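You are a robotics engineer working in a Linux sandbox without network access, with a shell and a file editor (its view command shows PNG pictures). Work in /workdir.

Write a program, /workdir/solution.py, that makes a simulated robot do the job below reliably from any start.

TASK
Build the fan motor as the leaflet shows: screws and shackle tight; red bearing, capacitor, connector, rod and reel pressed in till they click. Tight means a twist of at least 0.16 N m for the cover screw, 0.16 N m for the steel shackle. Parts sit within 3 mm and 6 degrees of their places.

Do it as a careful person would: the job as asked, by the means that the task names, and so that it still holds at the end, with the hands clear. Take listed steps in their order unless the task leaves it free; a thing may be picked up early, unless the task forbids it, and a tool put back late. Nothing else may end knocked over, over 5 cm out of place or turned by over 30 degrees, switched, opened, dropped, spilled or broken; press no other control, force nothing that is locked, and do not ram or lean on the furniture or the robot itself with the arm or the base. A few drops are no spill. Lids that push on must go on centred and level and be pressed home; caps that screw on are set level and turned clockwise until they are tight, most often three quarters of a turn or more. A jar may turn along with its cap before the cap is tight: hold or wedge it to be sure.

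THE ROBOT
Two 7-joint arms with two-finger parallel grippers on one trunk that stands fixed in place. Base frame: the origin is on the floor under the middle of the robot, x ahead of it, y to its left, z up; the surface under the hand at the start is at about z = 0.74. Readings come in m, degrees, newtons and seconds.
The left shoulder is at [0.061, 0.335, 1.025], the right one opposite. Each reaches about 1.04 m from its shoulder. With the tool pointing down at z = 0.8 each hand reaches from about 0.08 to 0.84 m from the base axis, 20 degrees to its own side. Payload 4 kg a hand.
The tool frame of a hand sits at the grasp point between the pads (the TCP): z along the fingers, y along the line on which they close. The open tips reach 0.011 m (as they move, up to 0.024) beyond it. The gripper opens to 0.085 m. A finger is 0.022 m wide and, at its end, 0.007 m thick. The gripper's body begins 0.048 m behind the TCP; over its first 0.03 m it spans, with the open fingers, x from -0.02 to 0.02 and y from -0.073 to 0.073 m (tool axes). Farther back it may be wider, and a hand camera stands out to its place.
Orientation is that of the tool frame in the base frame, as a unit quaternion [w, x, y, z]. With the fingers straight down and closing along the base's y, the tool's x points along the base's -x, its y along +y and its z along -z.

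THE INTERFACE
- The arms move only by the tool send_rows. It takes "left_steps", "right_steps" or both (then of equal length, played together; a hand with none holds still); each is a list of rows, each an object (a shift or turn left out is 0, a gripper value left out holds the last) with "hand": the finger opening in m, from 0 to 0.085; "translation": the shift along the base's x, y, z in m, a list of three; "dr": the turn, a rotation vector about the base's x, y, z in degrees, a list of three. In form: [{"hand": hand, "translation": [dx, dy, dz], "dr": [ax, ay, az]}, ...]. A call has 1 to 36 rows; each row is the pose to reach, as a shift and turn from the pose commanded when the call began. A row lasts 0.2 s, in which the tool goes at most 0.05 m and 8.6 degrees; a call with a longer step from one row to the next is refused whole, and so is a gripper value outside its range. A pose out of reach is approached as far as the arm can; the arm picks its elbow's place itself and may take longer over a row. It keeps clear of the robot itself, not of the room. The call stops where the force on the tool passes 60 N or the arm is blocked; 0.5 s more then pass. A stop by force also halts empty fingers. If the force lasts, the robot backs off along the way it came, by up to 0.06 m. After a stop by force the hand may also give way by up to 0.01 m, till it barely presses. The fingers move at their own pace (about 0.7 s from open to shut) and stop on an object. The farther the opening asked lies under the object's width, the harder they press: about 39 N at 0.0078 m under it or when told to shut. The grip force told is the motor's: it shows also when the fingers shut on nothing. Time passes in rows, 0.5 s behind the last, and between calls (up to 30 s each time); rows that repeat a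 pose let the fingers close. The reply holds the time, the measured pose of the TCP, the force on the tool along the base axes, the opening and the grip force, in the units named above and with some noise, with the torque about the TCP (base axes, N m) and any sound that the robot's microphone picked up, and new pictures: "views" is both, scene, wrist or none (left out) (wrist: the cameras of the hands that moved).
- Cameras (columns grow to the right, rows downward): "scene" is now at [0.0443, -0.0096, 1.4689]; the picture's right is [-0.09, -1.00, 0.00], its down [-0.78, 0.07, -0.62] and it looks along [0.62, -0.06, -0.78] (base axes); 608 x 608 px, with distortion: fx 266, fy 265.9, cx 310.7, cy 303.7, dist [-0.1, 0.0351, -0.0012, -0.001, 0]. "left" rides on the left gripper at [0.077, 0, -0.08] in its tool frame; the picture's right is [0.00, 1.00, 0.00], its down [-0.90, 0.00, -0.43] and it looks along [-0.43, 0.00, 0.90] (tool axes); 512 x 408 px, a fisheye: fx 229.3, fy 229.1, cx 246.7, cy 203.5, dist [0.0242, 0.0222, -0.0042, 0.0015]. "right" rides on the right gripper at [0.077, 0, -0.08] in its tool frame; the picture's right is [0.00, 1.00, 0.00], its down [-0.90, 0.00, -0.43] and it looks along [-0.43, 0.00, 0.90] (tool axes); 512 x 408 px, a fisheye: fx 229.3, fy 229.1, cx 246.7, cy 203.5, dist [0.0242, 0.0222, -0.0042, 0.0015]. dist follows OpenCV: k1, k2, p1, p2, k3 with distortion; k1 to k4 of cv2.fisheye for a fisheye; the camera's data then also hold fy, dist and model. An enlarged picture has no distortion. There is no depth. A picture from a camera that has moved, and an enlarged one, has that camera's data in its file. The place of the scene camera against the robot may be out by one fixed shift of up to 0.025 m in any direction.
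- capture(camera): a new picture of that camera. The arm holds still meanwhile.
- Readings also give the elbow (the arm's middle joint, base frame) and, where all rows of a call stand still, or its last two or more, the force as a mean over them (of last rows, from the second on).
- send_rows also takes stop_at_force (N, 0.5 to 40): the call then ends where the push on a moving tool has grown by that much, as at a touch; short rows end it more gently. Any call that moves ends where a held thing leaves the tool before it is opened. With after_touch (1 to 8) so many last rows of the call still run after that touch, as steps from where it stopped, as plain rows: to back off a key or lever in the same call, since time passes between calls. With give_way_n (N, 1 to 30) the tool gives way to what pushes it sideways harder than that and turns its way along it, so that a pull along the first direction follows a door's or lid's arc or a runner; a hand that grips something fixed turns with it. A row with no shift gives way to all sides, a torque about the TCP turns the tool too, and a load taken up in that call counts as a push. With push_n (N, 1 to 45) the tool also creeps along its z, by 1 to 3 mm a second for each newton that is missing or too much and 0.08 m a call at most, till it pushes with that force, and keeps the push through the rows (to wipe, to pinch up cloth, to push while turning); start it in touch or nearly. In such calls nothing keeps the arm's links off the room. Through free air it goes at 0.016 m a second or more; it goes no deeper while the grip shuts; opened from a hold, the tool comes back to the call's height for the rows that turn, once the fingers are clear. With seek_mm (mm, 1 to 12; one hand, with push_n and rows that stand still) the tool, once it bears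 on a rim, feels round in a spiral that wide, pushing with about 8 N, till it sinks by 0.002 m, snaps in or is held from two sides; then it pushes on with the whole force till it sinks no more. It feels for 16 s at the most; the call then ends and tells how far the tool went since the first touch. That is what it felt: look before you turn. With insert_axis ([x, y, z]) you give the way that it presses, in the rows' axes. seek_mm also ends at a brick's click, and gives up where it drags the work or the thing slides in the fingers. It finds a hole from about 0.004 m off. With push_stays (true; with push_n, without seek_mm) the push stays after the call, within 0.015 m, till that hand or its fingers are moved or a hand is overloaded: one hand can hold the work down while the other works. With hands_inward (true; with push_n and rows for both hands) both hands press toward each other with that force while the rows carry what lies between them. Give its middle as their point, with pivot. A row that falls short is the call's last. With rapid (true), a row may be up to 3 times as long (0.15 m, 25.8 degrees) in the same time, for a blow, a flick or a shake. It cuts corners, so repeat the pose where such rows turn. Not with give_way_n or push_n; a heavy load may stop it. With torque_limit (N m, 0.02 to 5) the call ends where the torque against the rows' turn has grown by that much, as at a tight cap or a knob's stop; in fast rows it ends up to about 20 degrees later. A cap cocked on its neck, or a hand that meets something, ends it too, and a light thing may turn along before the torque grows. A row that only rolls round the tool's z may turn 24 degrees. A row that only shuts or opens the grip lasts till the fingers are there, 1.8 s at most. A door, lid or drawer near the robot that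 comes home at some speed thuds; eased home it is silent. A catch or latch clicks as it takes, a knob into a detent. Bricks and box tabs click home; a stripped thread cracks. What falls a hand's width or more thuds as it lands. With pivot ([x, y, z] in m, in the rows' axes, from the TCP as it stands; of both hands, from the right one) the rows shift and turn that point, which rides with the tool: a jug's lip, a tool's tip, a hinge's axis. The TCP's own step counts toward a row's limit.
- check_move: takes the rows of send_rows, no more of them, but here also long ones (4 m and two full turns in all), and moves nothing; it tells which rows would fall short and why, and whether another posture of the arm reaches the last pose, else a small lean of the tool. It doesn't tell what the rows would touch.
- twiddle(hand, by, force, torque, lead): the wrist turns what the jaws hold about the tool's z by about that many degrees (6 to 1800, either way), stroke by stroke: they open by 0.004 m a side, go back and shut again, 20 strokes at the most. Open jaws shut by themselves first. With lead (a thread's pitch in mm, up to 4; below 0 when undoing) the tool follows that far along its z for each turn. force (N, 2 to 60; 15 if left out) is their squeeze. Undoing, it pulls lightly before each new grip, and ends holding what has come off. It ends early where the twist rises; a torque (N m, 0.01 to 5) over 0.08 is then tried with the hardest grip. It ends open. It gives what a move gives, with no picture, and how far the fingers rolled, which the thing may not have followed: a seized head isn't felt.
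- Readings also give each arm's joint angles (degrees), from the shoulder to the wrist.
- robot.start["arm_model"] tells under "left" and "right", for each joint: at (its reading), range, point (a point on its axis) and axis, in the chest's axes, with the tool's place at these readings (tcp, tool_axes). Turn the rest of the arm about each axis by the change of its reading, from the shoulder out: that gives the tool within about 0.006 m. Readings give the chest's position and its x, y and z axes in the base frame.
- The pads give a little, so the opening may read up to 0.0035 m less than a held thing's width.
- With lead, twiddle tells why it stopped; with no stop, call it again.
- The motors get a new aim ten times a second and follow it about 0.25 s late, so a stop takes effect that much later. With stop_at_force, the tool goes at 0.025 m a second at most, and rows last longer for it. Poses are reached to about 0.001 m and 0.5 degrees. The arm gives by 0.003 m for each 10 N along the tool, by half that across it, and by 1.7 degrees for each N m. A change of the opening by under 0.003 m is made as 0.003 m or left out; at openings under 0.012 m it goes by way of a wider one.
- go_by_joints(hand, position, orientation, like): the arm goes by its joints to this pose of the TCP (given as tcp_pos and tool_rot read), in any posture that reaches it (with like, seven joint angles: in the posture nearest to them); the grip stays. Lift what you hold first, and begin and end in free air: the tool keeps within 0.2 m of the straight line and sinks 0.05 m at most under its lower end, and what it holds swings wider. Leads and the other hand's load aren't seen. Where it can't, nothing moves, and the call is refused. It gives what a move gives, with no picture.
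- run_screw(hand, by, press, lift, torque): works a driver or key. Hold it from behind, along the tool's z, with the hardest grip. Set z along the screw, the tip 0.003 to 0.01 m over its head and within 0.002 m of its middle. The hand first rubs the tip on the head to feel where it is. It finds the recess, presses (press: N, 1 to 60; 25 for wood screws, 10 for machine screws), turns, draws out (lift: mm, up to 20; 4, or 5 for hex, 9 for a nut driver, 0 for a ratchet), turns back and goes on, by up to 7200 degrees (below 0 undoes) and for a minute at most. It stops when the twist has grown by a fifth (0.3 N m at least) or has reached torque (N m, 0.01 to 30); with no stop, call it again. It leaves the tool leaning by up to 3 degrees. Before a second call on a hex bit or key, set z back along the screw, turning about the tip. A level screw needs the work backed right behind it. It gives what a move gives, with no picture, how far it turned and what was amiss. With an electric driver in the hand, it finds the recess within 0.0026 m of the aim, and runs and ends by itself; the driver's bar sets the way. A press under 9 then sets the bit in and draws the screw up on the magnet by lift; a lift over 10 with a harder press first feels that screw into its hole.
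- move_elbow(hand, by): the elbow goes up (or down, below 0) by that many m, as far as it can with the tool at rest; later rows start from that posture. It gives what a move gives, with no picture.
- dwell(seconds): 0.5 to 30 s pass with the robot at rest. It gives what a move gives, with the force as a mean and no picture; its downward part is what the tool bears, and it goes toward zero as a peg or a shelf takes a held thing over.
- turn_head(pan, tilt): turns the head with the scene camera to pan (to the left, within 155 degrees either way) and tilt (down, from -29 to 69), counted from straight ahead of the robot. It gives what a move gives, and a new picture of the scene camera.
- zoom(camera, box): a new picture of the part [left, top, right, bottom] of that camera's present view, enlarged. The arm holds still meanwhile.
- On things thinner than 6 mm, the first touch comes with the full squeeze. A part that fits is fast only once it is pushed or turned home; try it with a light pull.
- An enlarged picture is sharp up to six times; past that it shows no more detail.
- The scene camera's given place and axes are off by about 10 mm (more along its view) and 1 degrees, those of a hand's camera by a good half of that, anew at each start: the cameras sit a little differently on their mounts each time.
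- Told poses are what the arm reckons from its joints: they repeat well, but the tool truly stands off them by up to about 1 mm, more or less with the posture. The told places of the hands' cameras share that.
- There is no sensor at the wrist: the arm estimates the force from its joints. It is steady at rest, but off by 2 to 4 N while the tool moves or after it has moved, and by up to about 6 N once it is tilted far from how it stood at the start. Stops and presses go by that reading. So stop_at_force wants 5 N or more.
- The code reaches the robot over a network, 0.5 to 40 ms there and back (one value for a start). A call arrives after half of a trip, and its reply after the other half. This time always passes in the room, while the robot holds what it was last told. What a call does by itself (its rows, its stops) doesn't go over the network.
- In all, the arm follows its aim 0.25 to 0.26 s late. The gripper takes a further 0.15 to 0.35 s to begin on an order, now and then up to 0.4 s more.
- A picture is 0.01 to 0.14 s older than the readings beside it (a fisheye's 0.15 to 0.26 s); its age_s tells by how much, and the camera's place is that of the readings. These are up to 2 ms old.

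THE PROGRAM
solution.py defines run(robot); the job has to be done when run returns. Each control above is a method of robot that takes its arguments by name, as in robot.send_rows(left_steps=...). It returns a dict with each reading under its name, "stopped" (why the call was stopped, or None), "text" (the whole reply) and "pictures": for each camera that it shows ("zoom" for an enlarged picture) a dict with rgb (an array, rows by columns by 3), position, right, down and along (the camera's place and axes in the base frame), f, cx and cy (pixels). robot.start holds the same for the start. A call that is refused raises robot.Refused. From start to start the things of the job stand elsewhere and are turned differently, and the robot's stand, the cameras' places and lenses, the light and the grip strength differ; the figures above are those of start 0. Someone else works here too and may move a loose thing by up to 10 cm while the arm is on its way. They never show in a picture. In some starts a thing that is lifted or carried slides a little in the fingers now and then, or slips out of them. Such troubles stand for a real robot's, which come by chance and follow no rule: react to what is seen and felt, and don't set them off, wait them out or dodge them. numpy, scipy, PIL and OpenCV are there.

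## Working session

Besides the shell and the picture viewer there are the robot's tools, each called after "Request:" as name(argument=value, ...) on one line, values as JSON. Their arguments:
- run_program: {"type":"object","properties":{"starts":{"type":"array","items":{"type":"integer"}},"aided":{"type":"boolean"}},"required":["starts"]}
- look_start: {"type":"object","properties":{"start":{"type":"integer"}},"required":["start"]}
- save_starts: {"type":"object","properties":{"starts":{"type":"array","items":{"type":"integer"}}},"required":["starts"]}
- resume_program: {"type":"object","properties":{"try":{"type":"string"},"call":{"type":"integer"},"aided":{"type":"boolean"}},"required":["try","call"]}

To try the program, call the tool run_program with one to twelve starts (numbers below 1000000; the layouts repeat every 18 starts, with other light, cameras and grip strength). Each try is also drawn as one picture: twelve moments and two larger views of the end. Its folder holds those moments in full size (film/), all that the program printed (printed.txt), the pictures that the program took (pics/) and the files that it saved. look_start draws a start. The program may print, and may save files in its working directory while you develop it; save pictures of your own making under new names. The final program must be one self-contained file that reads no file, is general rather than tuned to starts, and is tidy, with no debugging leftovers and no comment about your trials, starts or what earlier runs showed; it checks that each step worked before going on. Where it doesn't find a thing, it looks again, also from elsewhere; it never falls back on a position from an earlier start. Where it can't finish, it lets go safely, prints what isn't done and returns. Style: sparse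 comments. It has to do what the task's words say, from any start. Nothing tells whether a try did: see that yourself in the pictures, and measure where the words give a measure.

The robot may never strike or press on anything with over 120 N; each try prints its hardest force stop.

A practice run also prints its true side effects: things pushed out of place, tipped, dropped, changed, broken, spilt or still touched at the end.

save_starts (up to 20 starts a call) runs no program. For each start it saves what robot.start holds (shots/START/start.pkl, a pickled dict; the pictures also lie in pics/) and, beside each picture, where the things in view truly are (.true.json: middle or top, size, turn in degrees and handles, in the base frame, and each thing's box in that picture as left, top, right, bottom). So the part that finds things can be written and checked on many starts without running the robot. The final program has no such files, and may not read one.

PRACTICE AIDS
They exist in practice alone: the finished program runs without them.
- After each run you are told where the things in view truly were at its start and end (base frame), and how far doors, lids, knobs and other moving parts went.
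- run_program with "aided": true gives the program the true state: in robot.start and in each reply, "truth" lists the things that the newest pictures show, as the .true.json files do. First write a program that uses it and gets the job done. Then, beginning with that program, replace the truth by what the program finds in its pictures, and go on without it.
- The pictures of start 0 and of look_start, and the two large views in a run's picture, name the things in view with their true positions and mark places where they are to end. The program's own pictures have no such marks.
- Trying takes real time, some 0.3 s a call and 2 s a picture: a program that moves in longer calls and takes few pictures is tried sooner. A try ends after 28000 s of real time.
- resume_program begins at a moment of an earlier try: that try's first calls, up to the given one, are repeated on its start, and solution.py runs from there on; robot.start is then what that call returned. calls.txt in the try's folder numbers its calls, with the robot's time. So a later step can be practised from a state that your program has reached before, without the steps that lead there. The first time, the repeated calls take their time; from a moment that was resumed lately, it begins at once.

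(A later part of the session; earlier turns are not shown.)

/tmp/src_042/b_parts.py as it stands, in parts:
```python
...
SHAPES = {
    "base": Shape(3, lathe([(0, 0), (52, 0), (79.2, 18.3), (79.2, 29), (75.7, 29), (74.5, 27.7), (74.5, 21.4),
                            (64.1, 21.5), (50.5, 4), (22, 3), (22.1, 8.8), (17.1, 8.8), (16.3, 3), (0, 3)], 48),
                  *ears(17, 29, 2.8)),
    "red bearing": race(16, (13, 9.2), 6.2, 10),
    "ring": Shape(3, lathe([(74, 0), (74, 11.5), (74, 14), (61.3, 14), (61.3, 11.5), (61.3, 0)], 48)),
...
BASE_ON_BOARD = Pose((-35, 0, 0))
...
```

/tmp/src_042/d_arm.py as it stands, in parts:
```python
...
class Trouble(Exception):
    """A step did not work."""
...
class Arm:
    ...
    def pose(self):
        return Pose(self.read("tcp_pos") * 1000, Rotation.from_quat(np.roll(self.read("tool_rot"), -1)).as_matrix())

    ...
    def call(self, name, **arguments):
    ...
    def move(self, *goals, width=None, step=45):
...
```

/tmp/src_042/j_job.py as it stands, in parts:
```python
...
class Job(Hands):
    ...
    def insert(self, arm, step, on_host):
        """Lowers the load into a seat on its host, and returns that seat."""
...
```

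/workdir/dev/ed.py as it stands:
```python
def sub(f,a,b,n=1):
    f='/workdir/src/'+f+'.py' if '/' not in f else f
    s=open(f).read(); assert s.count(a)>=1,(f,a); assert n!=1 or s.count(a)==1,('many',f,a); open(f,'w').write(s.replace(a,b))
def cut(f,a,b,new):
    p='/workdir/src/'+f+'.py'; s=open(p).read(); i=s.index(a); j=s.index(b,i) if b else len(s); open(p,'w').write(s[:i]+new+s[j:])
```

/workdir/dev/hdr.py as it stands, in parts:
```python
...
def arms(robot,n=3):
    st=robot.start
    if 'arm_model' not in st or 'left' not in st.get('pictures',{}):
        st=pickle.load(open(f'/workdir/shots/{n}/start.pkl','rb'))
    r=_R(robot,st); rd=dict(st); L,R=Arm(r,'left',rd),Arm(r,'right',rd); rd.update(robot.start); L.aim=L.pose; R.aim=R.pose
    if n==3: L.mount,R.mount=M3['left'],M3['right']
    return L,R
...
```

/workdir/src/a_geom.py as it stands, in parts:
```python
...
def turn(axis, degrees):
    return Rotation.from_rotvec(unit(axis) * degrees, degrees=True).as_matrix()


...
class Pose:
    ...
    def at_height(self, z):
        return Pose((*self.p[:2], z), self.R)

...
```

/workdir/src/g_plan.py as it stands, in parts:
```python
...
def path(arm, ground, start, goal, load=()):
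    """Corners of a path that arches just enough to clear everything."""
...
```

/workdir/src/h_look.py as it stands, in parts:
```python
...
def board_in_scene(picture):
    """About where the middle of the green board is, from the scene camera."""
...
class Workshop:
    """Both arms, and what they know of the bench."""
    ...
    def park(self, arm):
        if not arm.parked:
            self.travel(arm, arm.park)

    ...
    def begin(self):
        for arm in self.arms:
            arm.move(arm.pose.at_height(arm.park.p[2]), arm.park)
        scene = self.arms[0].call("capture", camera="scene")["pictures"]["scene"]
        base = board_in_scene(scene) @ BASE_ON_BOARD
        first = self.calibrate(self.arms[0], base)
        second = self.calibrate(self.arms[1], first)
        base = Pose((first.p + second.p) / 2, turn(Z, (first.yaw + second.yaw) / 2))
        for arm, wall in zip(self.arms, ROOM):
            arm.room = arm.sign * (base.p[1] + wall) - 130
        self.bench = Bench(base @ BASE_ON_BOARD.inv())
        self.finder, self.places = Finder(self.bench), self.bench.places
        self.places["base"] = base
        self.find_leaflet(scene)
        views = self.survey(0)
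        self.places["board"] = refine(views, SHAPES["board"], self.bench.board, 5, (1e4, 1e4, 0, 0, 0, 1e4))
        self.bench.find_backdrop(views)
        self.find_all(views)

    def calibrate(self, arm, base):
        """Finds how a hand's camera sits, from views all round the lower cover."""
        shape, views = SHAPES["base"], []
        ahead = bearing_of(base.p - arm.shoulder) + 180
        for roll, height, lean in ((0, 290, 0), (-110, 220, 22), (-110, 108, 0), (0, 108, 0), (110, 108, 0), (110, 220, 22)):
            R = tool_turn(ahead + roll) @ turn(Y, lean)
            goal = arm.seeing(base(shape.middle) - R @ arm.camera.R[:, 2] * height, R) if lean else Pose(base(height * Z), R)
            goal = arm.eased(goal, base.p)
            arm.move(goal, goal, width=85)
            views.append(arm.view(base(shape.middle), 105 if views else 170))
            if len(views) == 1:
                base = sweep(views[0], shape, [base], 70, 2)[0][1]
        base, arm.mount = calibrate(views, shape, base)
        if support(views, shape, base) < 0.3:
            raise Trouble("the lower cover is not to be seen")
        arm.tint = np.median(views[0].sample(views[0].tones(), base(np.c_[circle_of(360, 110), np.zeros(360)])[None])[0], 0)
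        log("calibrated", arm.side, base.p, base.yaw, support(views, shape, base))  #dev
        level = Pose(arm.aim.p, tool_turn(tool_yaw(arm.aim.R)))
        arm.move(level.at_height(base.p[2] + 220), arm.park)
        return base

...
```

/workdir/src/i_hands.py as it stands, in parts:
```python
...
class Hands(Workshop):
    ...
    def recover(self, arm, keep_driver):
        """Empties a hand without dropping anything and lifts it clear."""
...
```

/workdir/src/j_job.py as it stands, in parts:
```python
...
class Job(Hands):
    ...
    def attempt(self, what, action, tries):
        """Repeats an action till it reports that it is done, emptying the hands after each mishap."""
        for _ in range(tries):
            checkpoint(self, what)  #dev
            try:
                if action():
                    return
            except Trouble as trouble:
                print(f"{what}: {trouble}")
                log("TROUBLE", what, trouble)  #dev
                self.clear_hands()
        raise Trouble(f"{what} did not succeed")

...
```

```bash
cd /workdir; cat src/a_geom.py | sed -n 1,194p; cat src/d_arm.py
```

```text
"""Builds the fan motor. Lengths are in millimetres and angles in degrees, except in calls to the robot."""
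import contextlib
import copy
import functools
import itertools
from collections import Counter, defaultdict, namedtuple

import cv2
import numpy as np
from scipy import ndimage
from scipy.spatial import Delaunay
from scipy.spatial.transform import Rotation

X, Y, Z = np.eye(3)


def unit(v):
    v = np.asarray(v, float)
    return v / np.maximum(np.linalg.norm(v, axis=-1, keepdims=True), 1e-9)


def norm(v):
    return float(np.linalg.norm(v))


def turn(axis, degrees):
    return Rotation.from_rotvec(unit(axis) * degrees, degrees=True).as_matrix()


def rotvec(matrix):
    return Rotation.from_matrix(matrix).as_rotvec(degrees=True)


def angle(a, b):
    return float(np.degrees(np.arccos(np.clip(unit(a) @ unit(b), -1, 1))))


def swing(a, b):
    """The shortest turn that takes direction a to direction b."""
    axis = np.cross(a, b)
    return turn(axis if norm(axis) > 1e-9 else np.cross(a, [0.6, 0.8, 0.1]), angle(a, b))


def flat(v):
    return np.array([v[0], v[1], 0.0])


def bearing_of(v):
    return float(np.degrees(np.arctan2(v[1], v[0])))


def wrap(degrees, period=360):
    return (degrees + period / 2) % period - period / 2


class Pose:
    def __init__(self, p=(0, 0, 0), R=np.eye(3)):
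        self.p, self.R = np.array(p, float), np.array(R, float)

    def __matmul__(self, other):
        return Pose(self.R @ other.p + self.p, self.R @ other.R)

    def __call__(self, points):
        return np.asarray(points, float) @ self.R.T + self.p

    def __add__(self, shift):
        return Pose(self.p + shift, self.R)

    def __sub__(self, shift):
        return Pose(self.p - shift, self.R)

    def inv(self):
        return Pose(-self.R.T @ self.p, self.R.T)

    def turned(self, R, about):
        return Pose(about + R @ (self.p - about), R @ self.R)

    def at_height(self, z):
        return Pose((*self.p[:2], z), self.R)

    @property
    def tilt(self):
        return angle(self.R[:, 2], Z)

    @property
    def yaw(self):
        return bearing_of((swing(self.R[:, 2], Z) @ self.R)[:, 0])


# ---------------------------------------------------------------- solids

# Edges are rows of start, end and the normals of both faces; smooth edges show only as outlines.
Solid = namedtuple("Solid", "triangles edges sharp")


def lathe(profile, sides=24, smooth=()):
    """A solid of revolution about z; the (radius, z) profile runs from below round the outside to the top."""
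    profile = np.array(profile, float)
    closed = profile[0, 0] > 0 and profile[-1, 0] > 0 and len(profile) > 2
    a = np.arange(sides + 1) * 2 * np.pi / sides
    spokes = np.c_[np.cos(a), np.sin(a), 0 * a]
    between = unit(spokes[1:] + spokes[:-1])
    rings = [r * spokes / np.cos(np.pi / sides) ** (2 / 3) + z * Z for r, z in profile]
    count = len(profile)
    triangles, edges, sharp, normals = [], [], [], {}
    for i in range(count if closed else count - 1):
        j = (i + 1) % count
        dr, dz = unit(profile[j] - profile[i])
        normals[i] = n = dz * between - dr * Z
        low, high = rings[i], rings[j]
        if profile[i, 0] > 0:
            triangles.append(np.stack([low[:-1], low[1:], high[1:]], 1))
        if profile[j, 0] > 0:
            triangles.append(np.stack([low[:-1], high[1:], high[:-1]], 1))
        if dz:
            edges.append(np.stack([low[:-1], high[:-1], n, np.roll(n, 1, 0)], 1))
            sharp += [False] * sides
    for i in range(count):
        if profile[i, 0] > 0:
            after, before = normals.get(i), normals.get((i - 1) % count)
            after, before = (before if after is None else after), (after if before is None else before)
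            edges.append(np.stack([rings[i][:-1], rings[i][1:], after, before], 1))
            sharp += [i not in smooth] * sides
    return Solid(np.concatenate(triangles), np.concatenate(edges), np.array(sharp))


def prism(polygon, z0, z1):
    """A counter-clockwise polygon drawn out along z."""
    polygon = np.array(polygon, float)
    low, high = (np.c_[polygon, np.full(len(polygon), z)] for z in (z0, z1))
    low2, high2 = np.roll(low, -1, 0), np.roll(high, -1, 0)
    n = unit(np.cross(low2 - low, Z))
    up = np.tile(Z, (len(n), 1))
    cap = [t for t in Delaunay(polygon).simplices
           if cv2.pointPolygonTest(polygon.astype(np.float32), tuple(polygon[t].mean(0)), False) > 0]
    cap = np.array(cap)
    triangles = np.concatenate([np.stack([low, low2, high2], 1), np.stack([low, high2, high], 1),
                                high[cap], low[cap[:, ::-1]]])
    edges = np.concatenate([np.stack([low, low2, n, -up], 1), np.stack([high, high2, n, up], 1),
                            np.stack([low, high, n, np.roll(n, 1, 0)], 1)])
    return Solid(triangles, edges, np.einsum("ij,ij->i", edges[:, 2], edges[:, 3]) < 0.8)


def box(x0, x1, y0, y1, z0, z1):
    return prism([(x0, y0), (x1, y0), (x1, y1), (x0, y1)], z0, z1)


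def spot(x, y, z, radius, sides=12):
    return moved(lathe([(radius, 0.05), (0, 0.05)], sides), Pose((x, y, z)))


def moved(solid, pose):
    edges = np.concatenate([pose(solid.edges[:, :2]), solid.edges[:, 2:] @ pose.R.T], 1)
    return Solid(pose(solid.triangles), edges, solid.sharp)


def squeezed(solid, factors):
    edges = np.concatenate([solid.edges[:, :2] * factors, unit(solid.edges[:, 2:] / factors)], 1)
    return Solid(solid.triangles * factors, edges, solid.sharp)


def split(triangles, times):
    for _ in range(times):
        middles = (triangles + np.roll(triangles, -1, 1)) / 2
        corners = np.stack([triangles, middles, np.roll(middles, 1, 1)], 2).reshape(-1, 3, 3)
        triangles = np.concatenate([corners, middles])
    return triangles


def hidden(points, eye, triangles):
    """Which points lie behind one of the triangles, seen from the eye."""
    t = (triangles - eye).astype(np.float32)
    n = normals_of(t)
    facing = np.einsum("ij,ij->i", n, t[:, 0]) < -1e-6
    t, n = t[facing], unit(n[facing]).astype(np.float32)
    rays = (points - eye).astype(np.float32)
    behind = rays @ n.T < np.einsum("ij,ij->i", n, t[:, 0]) - 0.12
    for k in range(3):
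        behind &= rays @ np.cross(t[:, k], t[:, k - 1]).T >= 0
    return behind.any(1)


def paint(triangles, size):
    """For each pixel, the number of the last flat triangle that covers it, or -1."""
    numbers = np.full((size[1], size[0]), -1, np.int32)
    for i, corners in enumerate(np.clip(np.round(triangles * 16), -1e5, 1e5).astype(np.int32)):
        cv2.fillConvexPoly(numbers, corners, i, cv2.LINE_8, 4)
    return numbers


def normals_of(triangles):
    return np.cross(triangles[:, 1] - triangles[:, 0], triangles[:, 2] - triangles[:, 0])


# ---------------------------------------------------------------- arms

class Trouble(Exception):
    """A step did not work."""


DOWN = np.diag([-1.0, 1.0, -1.0])
UPPER_ARM, FOREARM, WRIST_TO_TCP = 421.0, 314.0, 309.5
GIVE = 0.3  # millimetres a newton
Posture = namedtuple("Posture", "elbow wrist distance twist bend roll")


def tool_turn(yaw, pointing=-Z):
    return swing(-Z, pointing) @ turn(Z, yaw) @ DOWN


def tool_yaw(R):
    return bearing_of((swing(R[:, 2], -Z) @ R @ DOWN)[:, 0])


def between(start, goal, by, count):
    """Poses from start to goal, turning by that much about the vertical."""
    yaw = tool_yaw(start.R)
    return [Pose(start.p + share * (goal.p - start.p),
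                 tool_turn(yaw + share * by, start.R[:, 2] + share * (goal.R[:, 2] - start.R[:, 2])))
            for share in np.linspace(0, 1, count + 1)]


def lens_matrix(lens):
    return np.array([[lens["f"], 0, lens["cx"]], [0, lens.get("fy", lens["f"]), lens["cy"]], [0, 0, 1]])


def window(lens, local, radius):
    """The box of a camera's picture that holds a ball, given in the camera's frame."""
    middle, half = local[:2] / local[2], radius / local[2] * np.hypot(1, local[:2] / local[2])
    rim = np.c_[middle + half * np.array([(-1, 0), (0, -1), (1, 0), (0, 1)]), np.ones(4)]
    project = cv2.fisheye.projectPoints if lens.get("model") == "fisheye" else cv2.projectPoints
    pixels = project(rim[None], np.zeros(3), np.zeros(3), lens_matrix(lens), np.array(lens.get("dist", np.zeros(4)), float))[0]
    size = np.array(lens["rgb"].shape[1::-1])
    corners = np.clip(pixels.reshape(4, 2)[[0, 1, 2, 3], [0, 1, 0, 1]], 0, np.tile(size, 2))
    if local[2] < 10 or min(corners[2:] - corners[:2]) < 12:
        raise Trouble("the place is out of the camera's view")
    return [int(round(c)) for c in corners]


class Arm:
    def __init__(self, robot, side, readings):
        self.robot, self.side, self.readings = robot, side, readings
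        self.sign = 1 if side == "left" else -1
        self.lens = robot.start["pictures"][side]
        self.lens_pose = self.pose.inv() @ View(self.lens).told
        self.mount, self.tint = Pose(), 0
        self.aim = self.pose
        self.clicks = 0
        self.load = None
        model = robot.start["arm_model"][side]
        self.shoulder = (np.array(model["point"][1]) + robot.start["chest position"]) * 1000
        self.roll_sign = -np.sign(np.dot(model["axis"][6], model["tool_axes"][2]))
        self.room = 450
        self.park = Pose((330, 450 * self.sign, 1080), tool_turn(180 + 30 * self.sign))

    def read(self, name):
        return np.array(self.readings[f"{self.side}_{name}"], float)

    @property
    def pose(self):
        return Pose(self.read("tcp_pos") * 1000, Rotation.from_quat(np.roll(self.read("tool_rot"), -1)).as_matrix())

    @property
    def width(self):
        return float(self.read("gripper_width")) * 1000

    @property
    def roll(self):
        """The last joint's angle, counted like the tool's yaw."""
        return self.roll_sign * self.read("joint angles")[6]

    @property
    def parked(self):
        return norm(self.aim.p - self.park.p) < 20

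    @property
    def holds_from_behind(self):
        return self.load is not None and self.load.name == "driver" and self.load.pose.R[2, 2] < -0.7

    @property
    def camera(self):
        """The camera's pose in the tool's frame."""
        return self.lens_pose @ self.mount

    def call(self, name, **arguments):
        try:
            reply = getattr(self.robot, name)(**arguments)
        except self.robot.Refused as refusal:
            log("    REFUSED", name, str(refusal)[:200])  #dev
            raise Trouble(f"{name} was refused: {refusal}")
        self.readings.update(reply)
        log_call(self, name, arguments, reply)  #dev
        heard = " ".join(line for line in reply["text"].splitlines() if line.startswith("heard"))
        self.clicks += heard.count("snap") + heard.count("click") - heard.count("pop")
        return reply

    def posture(self, R, p):
        """The arm with its elbow up, for poses of the tool."""
        wrist = p - WRIST_TO_TCP * R[..., 2]
        distance = np.linalg.norm(wrist - self.shoulder, axis=-1, keepdims=True)
        along = (wrist - self.shoulder) / distance
        out = (UPPER_ARM ** 2 - FOREARM ** 2 + distance ** 2) / (2 * distance)
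        up = np.sqrt(np.maximum(UPPER_ARM ** 2 - out ** 2, 0)) * unit(Z - along * along[..., 2:])
        elbow = self.shoulder + out * along + up
        x, y, z = np.moveaxis(np.einsum("...i,...ij->...j", unit(wrist - elbow), R), -1, 0)
        hinges = unit(np.cross(elbow - self.shoulder, wrist - elbow)), unit(np.cross(wrist - elbow, R[..., 2]))
        twist, bend = np.degrees(np.arccos(np.clip([np.multiply(*hinges).sum(-1), z], -1, 1)))
        return Posture(elbow, wrist, distance[..., 0], twist, bend, np.degrees(np.arctan2(y, x)))

    def strain(self, R, p):
        """How awkward tool poses are for this arm; infinite if out of reach."""
        _, wrist, distance, twist, bend, roll = self.posture(R, p)
        reached = (distance > 262) & (distance < 720) & (twist < 135) & (bend > 10) & (bend < 110) & (abs(roll) < 155)
        reached &= (-250 < self.sign * wrist[..., 1]) & (self.sign * wrist[..., 1] < self.room)
        strain = (roll / 125) ** 4 + ((distance - 490) / 210) ** 6 + (bend / 105) ** 8 + (np.maximum(30 - bend, 0) / 7) ** 2
        by_trunk = np.maximum(260 - wrist[..., 0], 0) * (abs(wrist[..., 1]) < 200)
        strain += (twist / 85) ** 4 + (by_trunk / 25) ** 2
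        return np.where(reached, strain, np.inf)

    def eased(self, pose, pivot):
        """The pose, leant about a point if the arm is too short for it."""
        _, wrist, distance, *_ = self.posture(pose.R, pose.p)
        nearer = wrist + 1.08 * max(distance - 720, 0) * unit(flat(self.shoulder - wrist))
        return pose.turned(swing(wrist - pivot, nearer - pivot), pivot)

    def raise_elbow(self):
        """The elbow drifts sideways as the hand turns; on top it is clear of the room."""
        if norm(self.read("elbow") * 1000 - self.posture(self.pose.R, self.pose.p).elbow) > 55:
            self.call("move_elbow", hand=self.side, by=0.3)

    def unflip(self):
        """A way that passes close by the wrist's straight posture can leave it bent the other way."""
        if self.read("joint angles")[5] > 0:
            return
        self.send(between(self.aim, self.aim.at_height(1080), 0, 12)[1:])
        for goal in (Pose((400, 250 * self.sign, 1100), tool_turn(180 - 14 * self.sign)), self.pose, self.park):
            with contextlib.suppress(Trouble):
                self.call("go_by_joints", hand=self.side, position=(goal.p / 1000).tolist(), like=[0, 0, 0, 100, 0, 80, 0],
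                          orientation=np.roll(Rotation.from_matrix(goal.R).as_quat(), 1).tolist())
                break
        self.aim = self.pose
        log("unflipped", self.read("joint angles"))  #dev

    def route(self, goals, step=45, swivel=7.5, start=None):
        """Poses through the goals, turning the way round that the wrist allows."""
        poses, at = [], start or self.aim
        roll = self.posture(at.R, at.p).roll
        if start is None:
            roll = self.roll + wrap(roll - self.roll)
        for goal in goals:
            by = wrap(tool_yaw(goal.R) - tool_yaw(at.R))
            roll += wrap(np.diff([self.posture(q.R, q.p).roll for q in between(at, goal, by, 8)])).sum()
            if abs(roll) > 180 and abs(by) > 25 or abs(roll) > 215:
                by, roll = by + wrap(roll) - roll, wrap(roll)
            samples = between(at, goal, by, 12)
            turning = 12 * max(norm(rotvec(b.R @ a.R.T)) for a, b in zip(samples, samples[1:]))
            poses += between(at, goal, by, int(np.ceil(max(norm(goal.p - at.p) / step, turning / swivel, 1))))[1:]
            at = goal
        return poses

    def rows(self, poses, width=None):
        hand = {} if width is None else {"hand": float(np.clip(width, 0, 85)) / 1000}
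        return {self.side + "_steps": [{"translation": ((q.p - self.aim.p) / 1000).tolist(),
                                        "dr": rotvec(q.R @ self.aim.R.T).tolist(), **hand} for q in poses]}

    def reaches(self, goals):
        try:
            return "every row is in reach" in self.call("check_move", **self.rows(self.route(goals, 400, 50)))["text"]
        except Trouble:
            return False

    def send(self, poses, width=None, **options):
        reply = self.call("send_rows", **self.rows(poses, width), **options)
        astray = norm(self.pose.p - poses[-1].p) > 15 or norm(rotvec(self.pose.R @ poses[-1].R.T)) > 6
        self.aim = self.pose if reply["stopped"] or astray else poses[-1]
        if "push_n" in options:
            self.aim = self.pose - GIVE * max(self.read("wrist_force")[2], 0) * Z
        return reply

    def move(self, *goals, width=None, step=45):
        far = norm(goals[-1].p - self.aim.p) > 10
        for corners in (goals, goals[-1:]):
            poses = self.route(corners, step) + [goals[-1]]
            drift = np.cumsum([angle(a.R[:, 2], b.R[:, 2]) / 27 + norm(rotvec(b.R @ a.R.T)) / 150 + 1 / 32
                               for a, b in zip([self.aim] + poses, poses)])
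            for _, stage in itertools.groupby(zip(drift.astype(int), poses), key=lambda pair: pair[0]):
                first, *rest = (pose for _, pose in stage)
                stopped = self.send(self.route([first], 49, 8.4) + rest, width)["stopped"]
                if stopped:
                    raise Trouble(f"the {self.side} arm stopped: {stopped}")
                if drift[-1] > 0.6:
                    self.raise_elbow()
            if not far or norm(self.pose.p - goals[-1].p) < 3:
                return
            log("    off", self.pose.p - goals[-1].p)  #dev
            self.aim = self.pose
        if norm(self.pose.p - goals[-1].p) > 8:
            raise Trouble(f"the {self.side} arm fell short")

    def feel(self, goal, force=7):
        """Moves slowly toward a pose till the hand touches something; returns the way that is left."""
        self.send((self.route([goal], 5) + [goal])[:36], stop_at_force=force)
        return norm(goal.p - self.pose.p)

    def push(self, force):
        """Pushes straight down from a touch. The arm gives outward under a load, which the rows make up for."""
        way = GIVE * Z + 0.13 * unit(flat(self.aim.p - self.shoulder))
        for _ in range(3):
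            missing, clicks = force - self.read("wrist_force")[2], self.clicks
            if missing > 2:
                self.send([self.aim - share * missing * way for share in (0.3, 0.6, 0.8, 1, 1, 1)])
            if self.clicks != clicks:
                break

    def rock(self, pivot, outward):
        """Leans a pushing hand outward about a point, then to either side, till something clicks; ends as it began."""
        level, clicks, hinge = self.aim, self.clicks, np.cross(Z, outward)
        pivot = level(self.pose.inv()(pivot))
        for lean, aside in ((2, 0), (4, 0), (6, 0), (8, 0), (6, 3), (6, -3)):
            self.send([level.turned(turn(outward, aside) @ turn(hinge, lean), pivot)] * 2)
            if self.clicks > clicks:
                break
        self.send([level] * 2)

    def settle(self, goal, lift=1.0):
        """Reaches a pose closely: a fading sway frees the joints from sticking."""
        for _ in range(3):
            fading = [goal.turned(turn(Z, 0.4 * a), goal.p) + np.multiply((1, 1, lift), a)
                      for a in (1.6, -1.3, 1, -0.75, 0.5, -0.25, 0, 0)]
            self.send(self.route([goal], 20)[:-1] + fading)
            self.aim = self.pose
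            if norm(self.pose.p - goal.p) < 0.35:
                break

    def grip(self, width):
        self.send([self.aim], width)

    def seeing(self, eye, R):
        """The tool's pose that puts the camera at a point."""
        return Pose(eye - R @ self.camera.p, R)

    def view(self, point, radius):
        local = (self.pose @ self.camera).inv()(point)
        reply = self.call("zoom", camera=self.side, box=window(self.lens, local, radius))
        return View(reply["pictures"]["zoom"], self.mount, self.pose(hand_triangles(self.width)), self.tint)
```

```bash
cd /workdir; cat src/c_vision.py; cat dev/build.py
```

```text
# ---------------------------------------------------------------- pictures and model fitting

NO_TRIANGLES = np.zeros((0, 3, 3))
COLOURS = {  # ranges of View.tones
    "wood": ((0.33, 0.52), (-0.26, -0.02), (-0.5, 1.2)),
    "grey": ((0.09, 0.32), (-0.02, 0.26), (-1.5, 2)),
    "white": ((0.08, 0.3), (0.02, 0.24), (0.45, 2)),
    "black": ((0.11, 0.32), (0.02, 0.26), (-2, -0.12)),
    "cream": ((0.17, 0.34), (-0.26, -0.02), (0.4, 2)),
    "brass": ((0.12, 0.5), (-0.9, -0.29), (-0.7, 2)),
    "yellow": ((0.2, 0.6), (-2.5, -0.5), (-0.2, 2)),
    "green": ((-1.2, -0.2), (-0.7, -0.14), (-0.5, 2)),
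    "blue": ((-0.7, 0.05), (0.35, 1.2), (-0.6, 2)),
    "red": ((0.85, 1.8), (-0.2, 0.3), (-0.6, 1)),
    "brown": ((0.46, 0.85), (-0.07, 0.2), (-1.5, 0.4)),
    "dark brown": ((0.36, 0.75), (-0.3, 0.12), (-1.8, -0.45)),
    "orange": ((0.53, 0.95), (-0.45, -0.06), (0.1, 1.3)),
    "copper": ((0.6, 1.6), (-1.5, -0.3), (-1, 1.5)),
}


class View:
    """An enlarged picture. Its camera is the told pose followed by the mount's correction."""

    def __init__(self, picture, mount=Pose(), hand=NO_TRIANGLES, tint=0):
        axes = np.array([picture[k] for k in ("right", "down", "along")], float).T
        self.told = Pose(np.array(picture["position"]) * 1000, Rotation.from_matrix(axes).as_matrix())
        self.camera = self.told @ mount
        self.f, self.centre = picture["f"], np.array([picture["cx"], picture["cy"]])
        self.rgb = np.asarray(picture["rgb"])
        self.hand, self.blockers, self.tint = hand, hand, tint
        self.size = np.array(self.rgb.shape[1::-1])
        self.slopes = {}
        self.votes = None

    def project(self, points):
        local = (points - self.camera.p) @ self.camera.R
        return local[..., :2] / np.maximum(local[..., 2:], 1) * self.f + self.centre

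    def ray(self, pixels):
        pixels = (np.asarray(pixels, float) - self.centre) / self.f
        return np.concatenate([pixels, np.ones_like(pixels[..., :1])], -1) @ self.camera.R.T

    def on_plane(self, pixels, z):
        ray = self.ray(pixels)
        return self.camera.p + ray * (z - self.camera.p[2]) / ray[..., 2:]

    def scale(self, point):
        """Pixels per millimetre at a point."""
        return self.f / ((point - self.camera.p) @ self.camera.R[:, 2])

    def sees(self, points, margin=3):
        pixels = self.project(points)
        seen = ((pixels > margin) & (pixels < self.size - 1 - margin)).all(1)
        return seen & ~hidden(points, self.camera.p, self.blockers)

    def around(self, point, radius, others=()):
        """The piece of the picture round a point, in which the other triangles also hide things."""
        piece, middle = copy.copy(self), self.project(point)
        half = radius * self.scale(point) * np.hypot(1, (middle - self.centre) / self.f)
        low = np.clip(middle - half, 0, self.size - 16).astype(int)
        high = np.clip(middle + half, low + 16, self.size).astype(int)
        piece.rgb, piece.slopes = self.rgb[low[1]:high[1], low[0]:high[0]], {}
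        piece.centre, piece.size = self.centre - low, high - low
        triangles = np.concatenate([self.blockers, *others])
        pixels = piece.project(triangles)
        facing = np.einsum("ij,ij->i", normals_of(triangles), triangles[:, 0] - self.camera.p) < 0
        piece.blockers = triangles[facing & (pixels.max(1) > 0).all(1) & (pixels.min(1) < piece.size).all(1)]
        return piece

    def frontmost(self, things, zoom=1):
        """For each pixel, the number of the nearest of some sets of triangles, or -1."""
        triangles = np.concatenate(things) - self.camera.p
        pixels = self.project(triangles + self.camera.p)
        shown = np.einsum("ij,ij->i", normals_of(triangles), triangles[:, 0]) < 0
        shown &= (triangles @ self.camera.R[:, 2]).min(1) > 5
        shown = np.flatnonzero(shown & (pixels.max(1) > 0).all(1) & (pixels.min(1) < self.size).all(1))
        shown = shown[np.argsort(-np.linalg.norm(triangles[shown].mean(1), axis=1))]
        owners = np.repeat(np.arange(len(things)), [len(thing) for thing in things])
        return np.r_[owners[shown], -1][paint((pixels[shown] + 0.5) * zoom - 0.5, np.rint(self.size * zoom).astype(int))]

    def covered(self, triangles, zoom=1):
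        return self.frontmost([triangles], zoom) == 0

    def tones(self):
        """Red and blue against green, and brightness: as logarithms, counted from the board's own."""
        red, green, blue = np.log(cv2.GaussianBlur(self.rgb, (0, 0), 0.8).astype(np.float32) + 4).transpose(2, 0, 1)
        return np.dstack([red - green, blue - green, green]) - self.tint

    def mask(self, *colours):
        tones = self.tones()
        ranges = [np.transpose(COLOURS[colour]) for colour in colours]
        mask = np.any([((tones > low) & (tones < high)).all(2) for low, high in ranges], 0)
        return cv2.morphologyEx(mask.astype(np.uint8), cv2.MORPH_OPEN, np.ones((3, 3), np.uint8)) > 0

    def sample(self, layer, points):
        return cv2.remap(layer.astype(np.float32), self.project(points).astype(np.float32), None, cv2.INTER_LINEAR)

    def slope(self, blur):
        """Colour gradients along columns and rows, in units of the picture's grain."""
        if blur not in self.slopes:
            tone = cv2.GaussianBlur(np.log(self.rgb.astype(np.float32) + 25), (0, 0), blur)
            both = [cv2.Sobel(tone, cv2.CV_32F, k, 1 - k) for k in (1, 0)]
            grain = np.median(np.sqrt((both[0][::3, ::3] ** 2 + both[1][::3, ::3] ** 2).sum(2)))
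            self.slopes[blur] = [g / max(grain, 0.04 / blur) for g in both]
        return self.slopes[blur]

    def edges(self, shape, pose):
        """The visible edge points of a shape: their indices, places, pixels and normals in the picture."""
        shown = shape.outline(pose.inv()(self.camera.p))
        shown = shown[self.sees(pose(shape.points[shown]))]
        points = pose(shape.points[shown])
        pixels = self.project(points)
        along = self.project(points + shape.tangents[shown] @ pose.R.T) - pixels
        weights = np.linalg.norm(along, axis=1) * shape.lengths[shown] / self.scale(pose.p)
        return shown, points, pixels, unit(along)[:, ::-1] * [1, -1], weights

    def contrast(self, pixels, normals, offsets, blur):
        """The gradient across each edge, less that along it, at offsets along its normal."""
        at = (pixels[:, None] + offsets[:, None] * normals[:, None]).astype(np.float32)
        gx, gy = (cv2.remap(g, at, None, cv2.INTER_CUBIC) for g in self.slope(blur))
        nx, ny = normals[:, 0, None, None], normals[:, 1, None, None]
        across, along = (np.linalg.norm(g, axis=2) for g in (gx * nx + gy * ny, gy * nx - gx * ny))
        return np.maximum(across - 1.5 * along, 0), across


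def edge_maps(view, zoom):
    """For eight directions, how near each pixel of the shrunk picture is to an edge across that direction."""
    gx, gy = view.slope(1.0 if zoom > 0.4 else 2.0)
    xx, xy, yy = (gx * gx).sum(2), (gx * gy).sum(2), (gy * gy).sum(2)
    grid = np.mgrid[:view.size[1], :view.size[0]].astype(np.float32)
    maps = []
    for a in np.radians(np.arange(8) * 22.5):
        c, s = float(np.cos(a)), float(np.sin(a))
        power = np.maximum(c * c * xx + 2 * c * s * xy + s * s * yy, 0)
        across, along = np.sqrt(power), np.sqrt(np.maximum(xx + yy - power, 0))
        ahead, behind = (cv2.remap(across, grid[1] + k * c, grid[0] + k * s, cv2.INTER_LINEAR) for k in (1, -1))
        clean = np.maximum(across - along, 0) ** 2 * (across >= np.maximum(ahead, behind))
        ridge = cv2.dilate(clean / (clean + 25), np.ones((2 * int(0.9 / zoom) + 1,) * 2, np.uint8))
        maps.append(cv2.GaussianBlur(cv2.resize(ridge, None, fx=zoom, fy=zoom, interpolation=cv2.INTER_AREA), (0, 0), 0.9))
    maps = np.array(maps)
    return maps - np.array([cv2.blur(m, (15, 15)) for m in maps]) * 0.5


def sweep(view, shape, poses, span, cell):
    """Slides each pose by up to span over the picture. Returns the best places with their scores, best first."""
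    scale = view.scale(poses[0](shape.middle))
    zoom = min(1.0, 1 / (cell * scale))
    steps = int(np.ceil(span * scale * zoom))
    maps = np.pad(edge_maps(view, zoom), ((0, 0), (steps, steps + 1), (steps, steps + 1)))
    if view.votes is not None:
        votes = np.pad(cv2.resize(view.votes, None, fx=zoom, fy=zoom, interpolation=cv2.INTER_AREA), steps)
        votes /= shape.area * (scale * zoom) ** 2 / 2
    found = []
    for pose in poses:
        _, _, pixels, normals, weights = view.edges(shape, pose)
        if weights.sum() < shape.radius:
            continue
        every = len(weights) // 200 + 1
        channels = np.round(np.degrees(np.arctan2(normals[:, 1], normals[:, 0])) / 22.5).astype(int) % 8
        cells = np.round((pixels + 0.5) * zoom - 0.5).astype(int)
        score = sum(w * maps[k, v:v + 2 * steps + 1, u:u + 2 * steps + 1]
                    for w, k, (u, v) in zip(weights[::every], channels[::every], cells[::every]))
        score = score / (0.5 * weights[::every].sum() + 5 * shape.radius / every)
        if view.votes is not None:
            score += cv2.matchTemplate(votes, view.covered(pose(shape.triangles), zoom).astype(np.float32), cv2.TM_CCORR)
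        shift = (np.array(np.unravel_index(score.argmax(), score.shape))[::-1] - steps) / zoom
        middle = pose(shape.middle)
        found.append((score.max(), pose + (view.on_plane(view.project(middle) + shift, middle[2]) - middle)))
    return sorted(found, key=lambda f: -f[0])


def match_edges(view, shape, pose, reach):
    """For each visible edge point: the offset (mm) of the likeliest picture edge, its weight and its Jacobian."""
    shown, points, pixels, normals, weights = view.edges(shape, pose)
    if len(shown) < 3:
        return shown[:0], np.zeros(0), np.zeros(0), np.zeros((0, 3)), np.zeros((0, 3))
    scale = view.scale(pose(shape.middle))
    span = max(reach * scale, 2.0)
    step = max(0.5, span / 16)
    offsets = np.arange(-np.ceil(span / step) - 1, np.ceil(span / step) + 2) * step
    clean, across = view.contrast(pixels, normals, offsets, 1.0 if step < 1 else 2.0)
    middle = across[:, 1:-1]
    peaks = (middle >= across[:, :-2]) & (middle > across[:, 2:])
    strength = peaks * clean[:, 1:-1] ** 2 / (clean[:, 1:-1] ** 2 + 25)
    k = np.argmax(strength * np.exp(-(offsets[1:-1] / span) ** 2), axis=1)
    rows = np.arange(len(k))
    a, b, c = (across[rows, k + j] for j in range(3))
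    found = offsets[k + 1] + step * np.clip((a - c) / (2 * np.minimum(a - 2 * b + c, -1e-6)), -1, 1)
    local = (points - view.camera.p) @ view.camera.R
    pull = np.c_[normals, -np.einsum("ij,ij->i", normals, local[:, :2] / local[:, 2:])] * view.f / local[:, 2:]
    return shown, found / scale, weights * strength[rows, k], pull @ view.camera.R.T / scale, points


def support(views, shape, pose, slack=0.3):
    """How much of a shape's visible edges the pictures show; about 1 for a plain match."""
    got = total = 0.0
    for view in views:
        _, offsets, weights, _, _ = match_edges(view, shape, pose, slack)
        limit = max(slack, 1.2 / view.scale(pose.p))
        got += weights @ np.exp(-(offsets / limit) ** 2)
        total += 0.3 * view.edges(shape, pose)[4].sum() + 5 * shape.radius
    return got / max(total, 1e-6)


def refine(views, shape, pose, reach, firm, axes=np.eye(3), rounds=6, prior=None, pivot=None):
    """Fits a pose to the edges. firm holds the prior's weight for turns about and shifts along the axes."""
    prior, pivot = prior or pose, shape.middle if pivot is None else pivot
    units, both = np.repeat([shape.radius ** 2, 1], 3), np.kron(np.eye(2), axes)
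    firm, damping = both @ np.diag(firm * units) @ both.T, np.diag(0.05 * units)
    for window in np.geomspace(reach, min(reach, 0.4), rounds):
        middle = pose(pivot)
        found = [match_edges(view, shape, pose, window) for view in views]
        offsets, weights, pulls, points = (np.concatenate([f[k] for f in found]) for k in range(1, 5))
        jacobian = np.c_[np.cross(points - middle, pulls), pulls]
        drift = np.r_[np.radians(rotvec(pose.R @ prior.R.T)), middle - prior(pivot)]
        step = np.zeros(6)
        for width in (0.7, 0.45, 0.3):
            w = weights / (1 + ((offsets - jacobian @ step) / (width * window)) ** 2) ** 2
            step = np.linalg.solve(jacobian.T * w @ jacobian + firm + damping, jacobian.T * w @ offsets - firm @ drift)
        pose = pose.turned(Rotation.from_rotvec(step[:3]).as_matrix(), middle) + step[3:]
    return pose


def calibrate(views, shape, pose):
    """Fits the mount of a hand's camera along with the pose of a level thing that all views show."""
    mount = Pose()
    for window in (24, 9, 3, 2, 1.5, 1, 0.7, 0.5, 0.4, 0.4):
        if window == 2:
            pose = max((pose.turned(turn(Z, a), pose.p) for a in range(-12, 13, 2)),
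                       key=lambda q: support(views[:3], shape, q, 1.0))
        rows, offsets, weights = [], [], []
        for view in views:
            _, found, weight, pulls, points = match_edges(view, shape, pose, window)
            if window > 5:
                depths = [pose + unit(pose.p - view.camera.p) * d for d in np.linspace(-window, window, 11)]
                found = pulls @ (sweep(view, shape, depths, window, window / 12)[0][1].p - pose.p)
            rows.append(np.c_[np.cross(points - pose.p, pulls)[:, 2], pulls,
                              -np.cross(points - view.camera.p, pulls) @ view.camera.R, -pulls @ view.camera.R])
            offsets.append(found)
            weights.append(weight)
        jacobian, offsets, weights = map(np.concatenate, (rows, offsets, weights))
        damping = np.diag([1e8 if window > 2 else 1e3, 0.1, 0.1, 0.1, 1e3, 1e3, 1e8 if window > 2 else 1e3, 0.1, 0.1, 0.1])
        step = np.zeros(10)
        for width in (1, 0.6, 0.4):
            w = weights / (1 + ((offsets - jacobian @ step) / (width * window)) ** 2) ** 2
            step = np.linalg.solve(jacobian.T * w @ jacobian + damping, jacobian.T * w @ offsets)
        pose = pose.turned(turn(Z, np.degrees(step[0])), pose.p) + step[1:4]
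        mount = mount @ Pose(step[7:], Rotation.from_rotvec(step[4:7]).as_matrix())
        for view in views:
            view.camera = view.told @ mount
    return pose, mount
import glob,sys,re,base64,zlib
mode=sys.argv[1] if len(sys.argv)>1 else 'dev'
parts=[open(f).read() for f in sorted(glob.glob('/workdir/src/*.py'))]
s='\n\n'.join(parts); extras=sys.argv[2:]
if mode=='final':
    s=''.join(l for l in s.splitlines(True) if not l.rstrip().endswith('#dev'))
else:
    s+='\n\n'+open('/workdir/dev/devlog.py').read()
    if mode=='resume':
        s+='\n_SAVED=%r\n'%base64.b64encode(zlib.compress(open(f'/workdir/runs/{extras[0]}/s{int(extras[1]):04d}.pkl','rb').read()))+open('/workdir/dev/resume.py').read(); extras=extras[2:]
    for extra in extras: s+='\n\n'+open(extra).read()
open('/workdir/solution.py','w').write(s); compile(s,'solution.py','exec'); print(len(s.splitlines()),'lines')
```

```bash
cd /workdir; python3 - <<'E'
import sys; sys.path.insert(0,'/workdir/dev')
from ed import *
sub('h_look','''        for arm in self.arms:
            arm.move(arm.pose.at_height(arm.park.p[2]), arm.park)
        scene = self.arms[0].call("capture", camera="scene")["pictures"]["scene"]
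        base = board_in_scene(scene) @ BASE_ON_BOARD
        first = self.calibrate(self.arms[0], base)
        second = self.calibrate(self.arms[1], first)
        base = Pose((first.p + second.p) / 2, turn(Z, (first.yaw + second.yaw) / 2))
        for arm, wall''','''        base, scene = self.find_base()
        for arm, wall''')
sub('h_look','''    def calibrate(self, arm, base):
''','''    def find_base(self):
        """The pose of the lower cover, and the picture of the scene camera that led to it."""
        left, right = self.arms
        for pan in (0, 12, -12):
            for arm in self.arms:
                arm.move(arm.pose.at_height(arm.park.p[2]), arm.park)
            reply = left.call("turn_head", pan=pan, tilt=52) if pan else left.call("capture", camera="scene")
            scene = reply["pictures"]["scene"]
            with contextlib.suppress(*MISHAPS):
                first = self.calibrate(left, board_in_scene(scene) @ BASE_ON_BOARD)
                second = self.calibrate(right, first)
                return Pose((first.p + second.p) / 2, turn(Z, (first.yaw + second.yaw) / 2)), scene
        raise Trouble("the lower cover is not to be seen")

    def calibrate(self, arm, base):
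''')
sub('h_look','''        shape, views = SHAPES["base"], []
''','''        shape, views, arm.mount, arm.tint = SHAPES["base"], [], Pose(), 0
''')
sub('h_look','''            raise Trouble("the lower cover is not to be seen")
        arm.tint''','''            raise Trouble("the lower cover is not where it seemed to be")
        arm.tint''')
sub('d_arm','''DOWN = np.diag''','''MISHAPS = Trouble, IndexError, ValueError, cv2.error  # the last three come of pictures in which nothing fits
DOWN = np.diag''')
sub('j_job','''            except Trouble as trouble:
                print(f"{what}: {trouble}")''','''            except MISHAPS as trouble:
                print(f"{what}: {trouble}")''')
sub('j_job','''                with contextlib.suppress(Trouble):
                    self.recover(''','''                with contextlib.suppress(*MISHAPS):
                    self.recover(''')
sub('j_job','''    except Trouble as trouble:
        missing''','''    except MISHAPS as trouble:
        missing''')
E
cat > dev/x_again.py <<'E'
_cal=Workshop.calibrate; _n=[0]
def _c(self,arm,base):
    _n[0]+=1
    return _cal(self,arm,base+(150,200,0)) if _n[0]==1 else _cal(self,arm,base)
Workshop.calibrate=_c
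def _build(self):
    self.begin()
Job.build=_build
E
python3 dev/build.py dev dev/x_again.py; python3 dev/lint.py | grep -v "unused local"
```

```text
2586 lines
unused globals ['_START', 'by']
unused methods []
unknown self attrs set()
```

Request:
run_program(starts=[115], aided=true)

```text
start 115: the program ran to its end; ended at 195 s after 133 calls; force stops 0; side effects: none; picture: runs/045_start115/film.png
truly, at the start (base frame, m): rotor ring middle [0.392, 0.387, 0.759], turned -5.0 degrees; copper stator middle [0.573, 0.193, 0.802], turned 167.0 degrees; brass spacer middle [0.422, -0.148, 0.756], turned -164.0 degrees; blue bearing middle [0.531, -0.133, 0.757], turned 17.0 degrees; top motor cover middle [0.521, -0.265, 0.769], turned -90.0 degrees; white bracket middle [0.384, 0.16, 0.763], turned -90.0 degrees; brown canopy middle [0.564, 0.335, 0.791], turned -90.0 degrees; red bearing middle [0.584, 0.075, 0.757], turned -90.0 degrees; cover screw middle [0.295, -0.36, 0.743], turned 157.0 degrees; cover screw middle [0.394, -0.2, 0.76], turned -90.0 degrees; cover screw middle [0.394, -0.235, 0.76], turned -90.0 degrees; yellow capacitor middle [0.38, -0.127, 0.76], turned 25.0 degrees; green connector middle [0.297, -0.08, 0.753], turned 163.0 degrees; short down rod middle [0.584, -0.115, 0.821], turned -90.0 degrees; steel shackle middle [0.394, -0.345, 0.777], turned -90.0 degrees; rubber reel middle [0.394, -0.29, 0.769], turned -90.0 degrees
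truly, at the end (base frame, m): rotor ring middle [0.392, 0.387, 0.759], turned -5.0 degrees; copper stator middle [0.573, 0.193, 0.802], turned 167.0 degrees; brass spacer middle [0.422, -0.148, 0.756], turned -164.0 degrees; blue bearing middle [0.531, -0.133, 0.757], turned 17.0 degrees; top motor cover middle [0.521, -0.265, 0.769], turned -90.0 degrees; white bracket middle [0.384, 0.16, 0.763], turned -90.0 degrees; brown canopy middle [0.564, 0.335, 0.791], turned -90.0 degrees; red bearing middle [0.584, 0.075, 0.757], turned -90.0 degrees; cover screw middle [0.295, -0.36, 0.743], turned 157.0 degrees; cover screw middle [0.394, -0.2, 0.76], turned -90.0 degrees; cover screw middle [0.394, -0.235, 0.76], turned -90.0 degrees; yellow capacitor middle [0.38, -0.127, 0.76], turned 25.0 degrees; green connector middle [0.297, -0.08, 0.753], turned 163.0 degrees; short down rod middle [0.584, -0.115, 0.821], turned -90.0 degrees; steel shackle middle [0.394, -0.345, 0.777], turned -90.0 degrees; rubber reel middle [0.394, -0.29, 0.769], turned -90.0 degrees
The fan motor is built.
END sim 194.5 real 248
```

```bash
cd /workdir; cut -c1-150 runs/045_start115/log.txt | head -30; grep -n "turn_head" runs/045_start115/calls.txt | head -3; python3 dev/build.py final; grep -n -E "log\(|keep\(|checkpoint|told\(self|#dev|open\(|pickle|truth" solution.py; python3 -m pyflakes solution.py 2>/dev/null | head; awk 'length>135' solution.py | wc -l; grep -c "#" solution.py; cp solution.py /tmp/final_046.py; cp -r src /tmp/src_046
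```

```text
0s c0 k0 cwd /workdir/runs/045_start115 ['arm_model', 'chest axes', 'chest position']
83s c59 k0 calibrated left [434.   10.1 751.6] -0.48 1.34
119s c85 k0 calibrated right [434.2  10.5 752.8] -0.39 1.32
129s c90 k0 leaflet [244.1  63.  -11.9] 8.41 0.26
160s c131 k21 found cover 0.96 [ 521.  -265.   769.7] t0 err [-0.  -0.   0.7] T t0 y-90.0 z752
160s c131 k21 found stator 0.58 [574.4 193.  799.6] t3 err [ 1.4  0.  -2.4] T t0 y167.0 z754
160s c131 k21 found canopy 0.83 [564.  335.2 791.2] t0 err [0.  0.2 0.2] T t0 y-90.0 z752
160s c131 k21 found ring 1.02 [392.8 387.1 759.2] t0 err [0.8 0.1 0.2] T t0 y-5.0 z752
160s c131 k21 found bracket 0.99 [384.7 159.8 761.5] t0 err [ 0.7 -0.2 -1.5] T t0 y-90.0 z754
160s c131 k21 found rod 0.61 [ 584.4 -113.6  821.5] t0 err [0.4 1.4 0.5] T t0 y-90.0 z752
160s c131 k21 found driver 0.51 [ 336.4 -264.5  764.5] t87
160s c131 k21 found capacitor 0.54 [ 380.4 -127.1  760.7] t90 err [ 0.4 -0.1  0.7] T t90 y25.0 z752
160s c131 k21 found connector 0.63 [297.9 -79.7 753.8] t90 err [0.9 0.3 0.8] T t90 y163.0 z740
160s c131 k21 found red bearing 0.93 [585.1  75.  757.2] t0 err [1.1 0.  0.2] T t0 y-90.0 z752
160s c131 k21 found blue bearing 0.96 [ 531.1 -132.7  757.7] t0 err [0.1 0.3 0.7] T t0 y17.0 z752
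160s c131 k21 found spacer 0.65 [ 422.6 -148.1  756.2] t0 err [ 0.6 -0.1  0.2] T t0 y-164.0 z752
160s c131 k21 found reel 0.68 [ 393.  -290.6  769. ] t90 err [-1.  -0.6 -0. ] T t0 y-90.0 z752
160s c131 k21 found shackle 0.65 [ 394.3 -345.2  777.1] t0 err [ 0.3 -0.2  0.1] T t0 y-90.0 z752
160s c131 k21 found screw 1 0.68 [ 393.9 -199.8  760.3] t0 err [-0.1  0.2  0.3] T t0 y-90.0 z752
160s c131 k21 found screw 2 0.65 [ 394.1 -236.3  760.3] t0 err [ 0.1 -1.3  0.3] T t0 y-90.0 z752
160s c131 k21 found screw 3 0.47 [585.9  71.5 769.8] t169 err [191.9 271.5   9.8] T t0 y-90.0 z752
194s c133 k21 END real 247.54 cpu 83.34
35:35 53.5 s turn_head
2460 lines
431:        red, green, blue = np.log(cv2.GaussianBlur(self.rgb, (0, 0), 0.8).astype(np.float32) + 4).transpose(2, 0, 1)
446:            tone = cv2.GaussianBlur(np.log(self.rgb.astype(np.float32) + 25), (0, 0), blur)
1532:    red, green, blue = np.log(cv2.remap(view.rgb, pixels.astype(np.float32), None, cv2.INTER_LINEAR) + 10.0).transpose(2, 0, 1)
2
27
```

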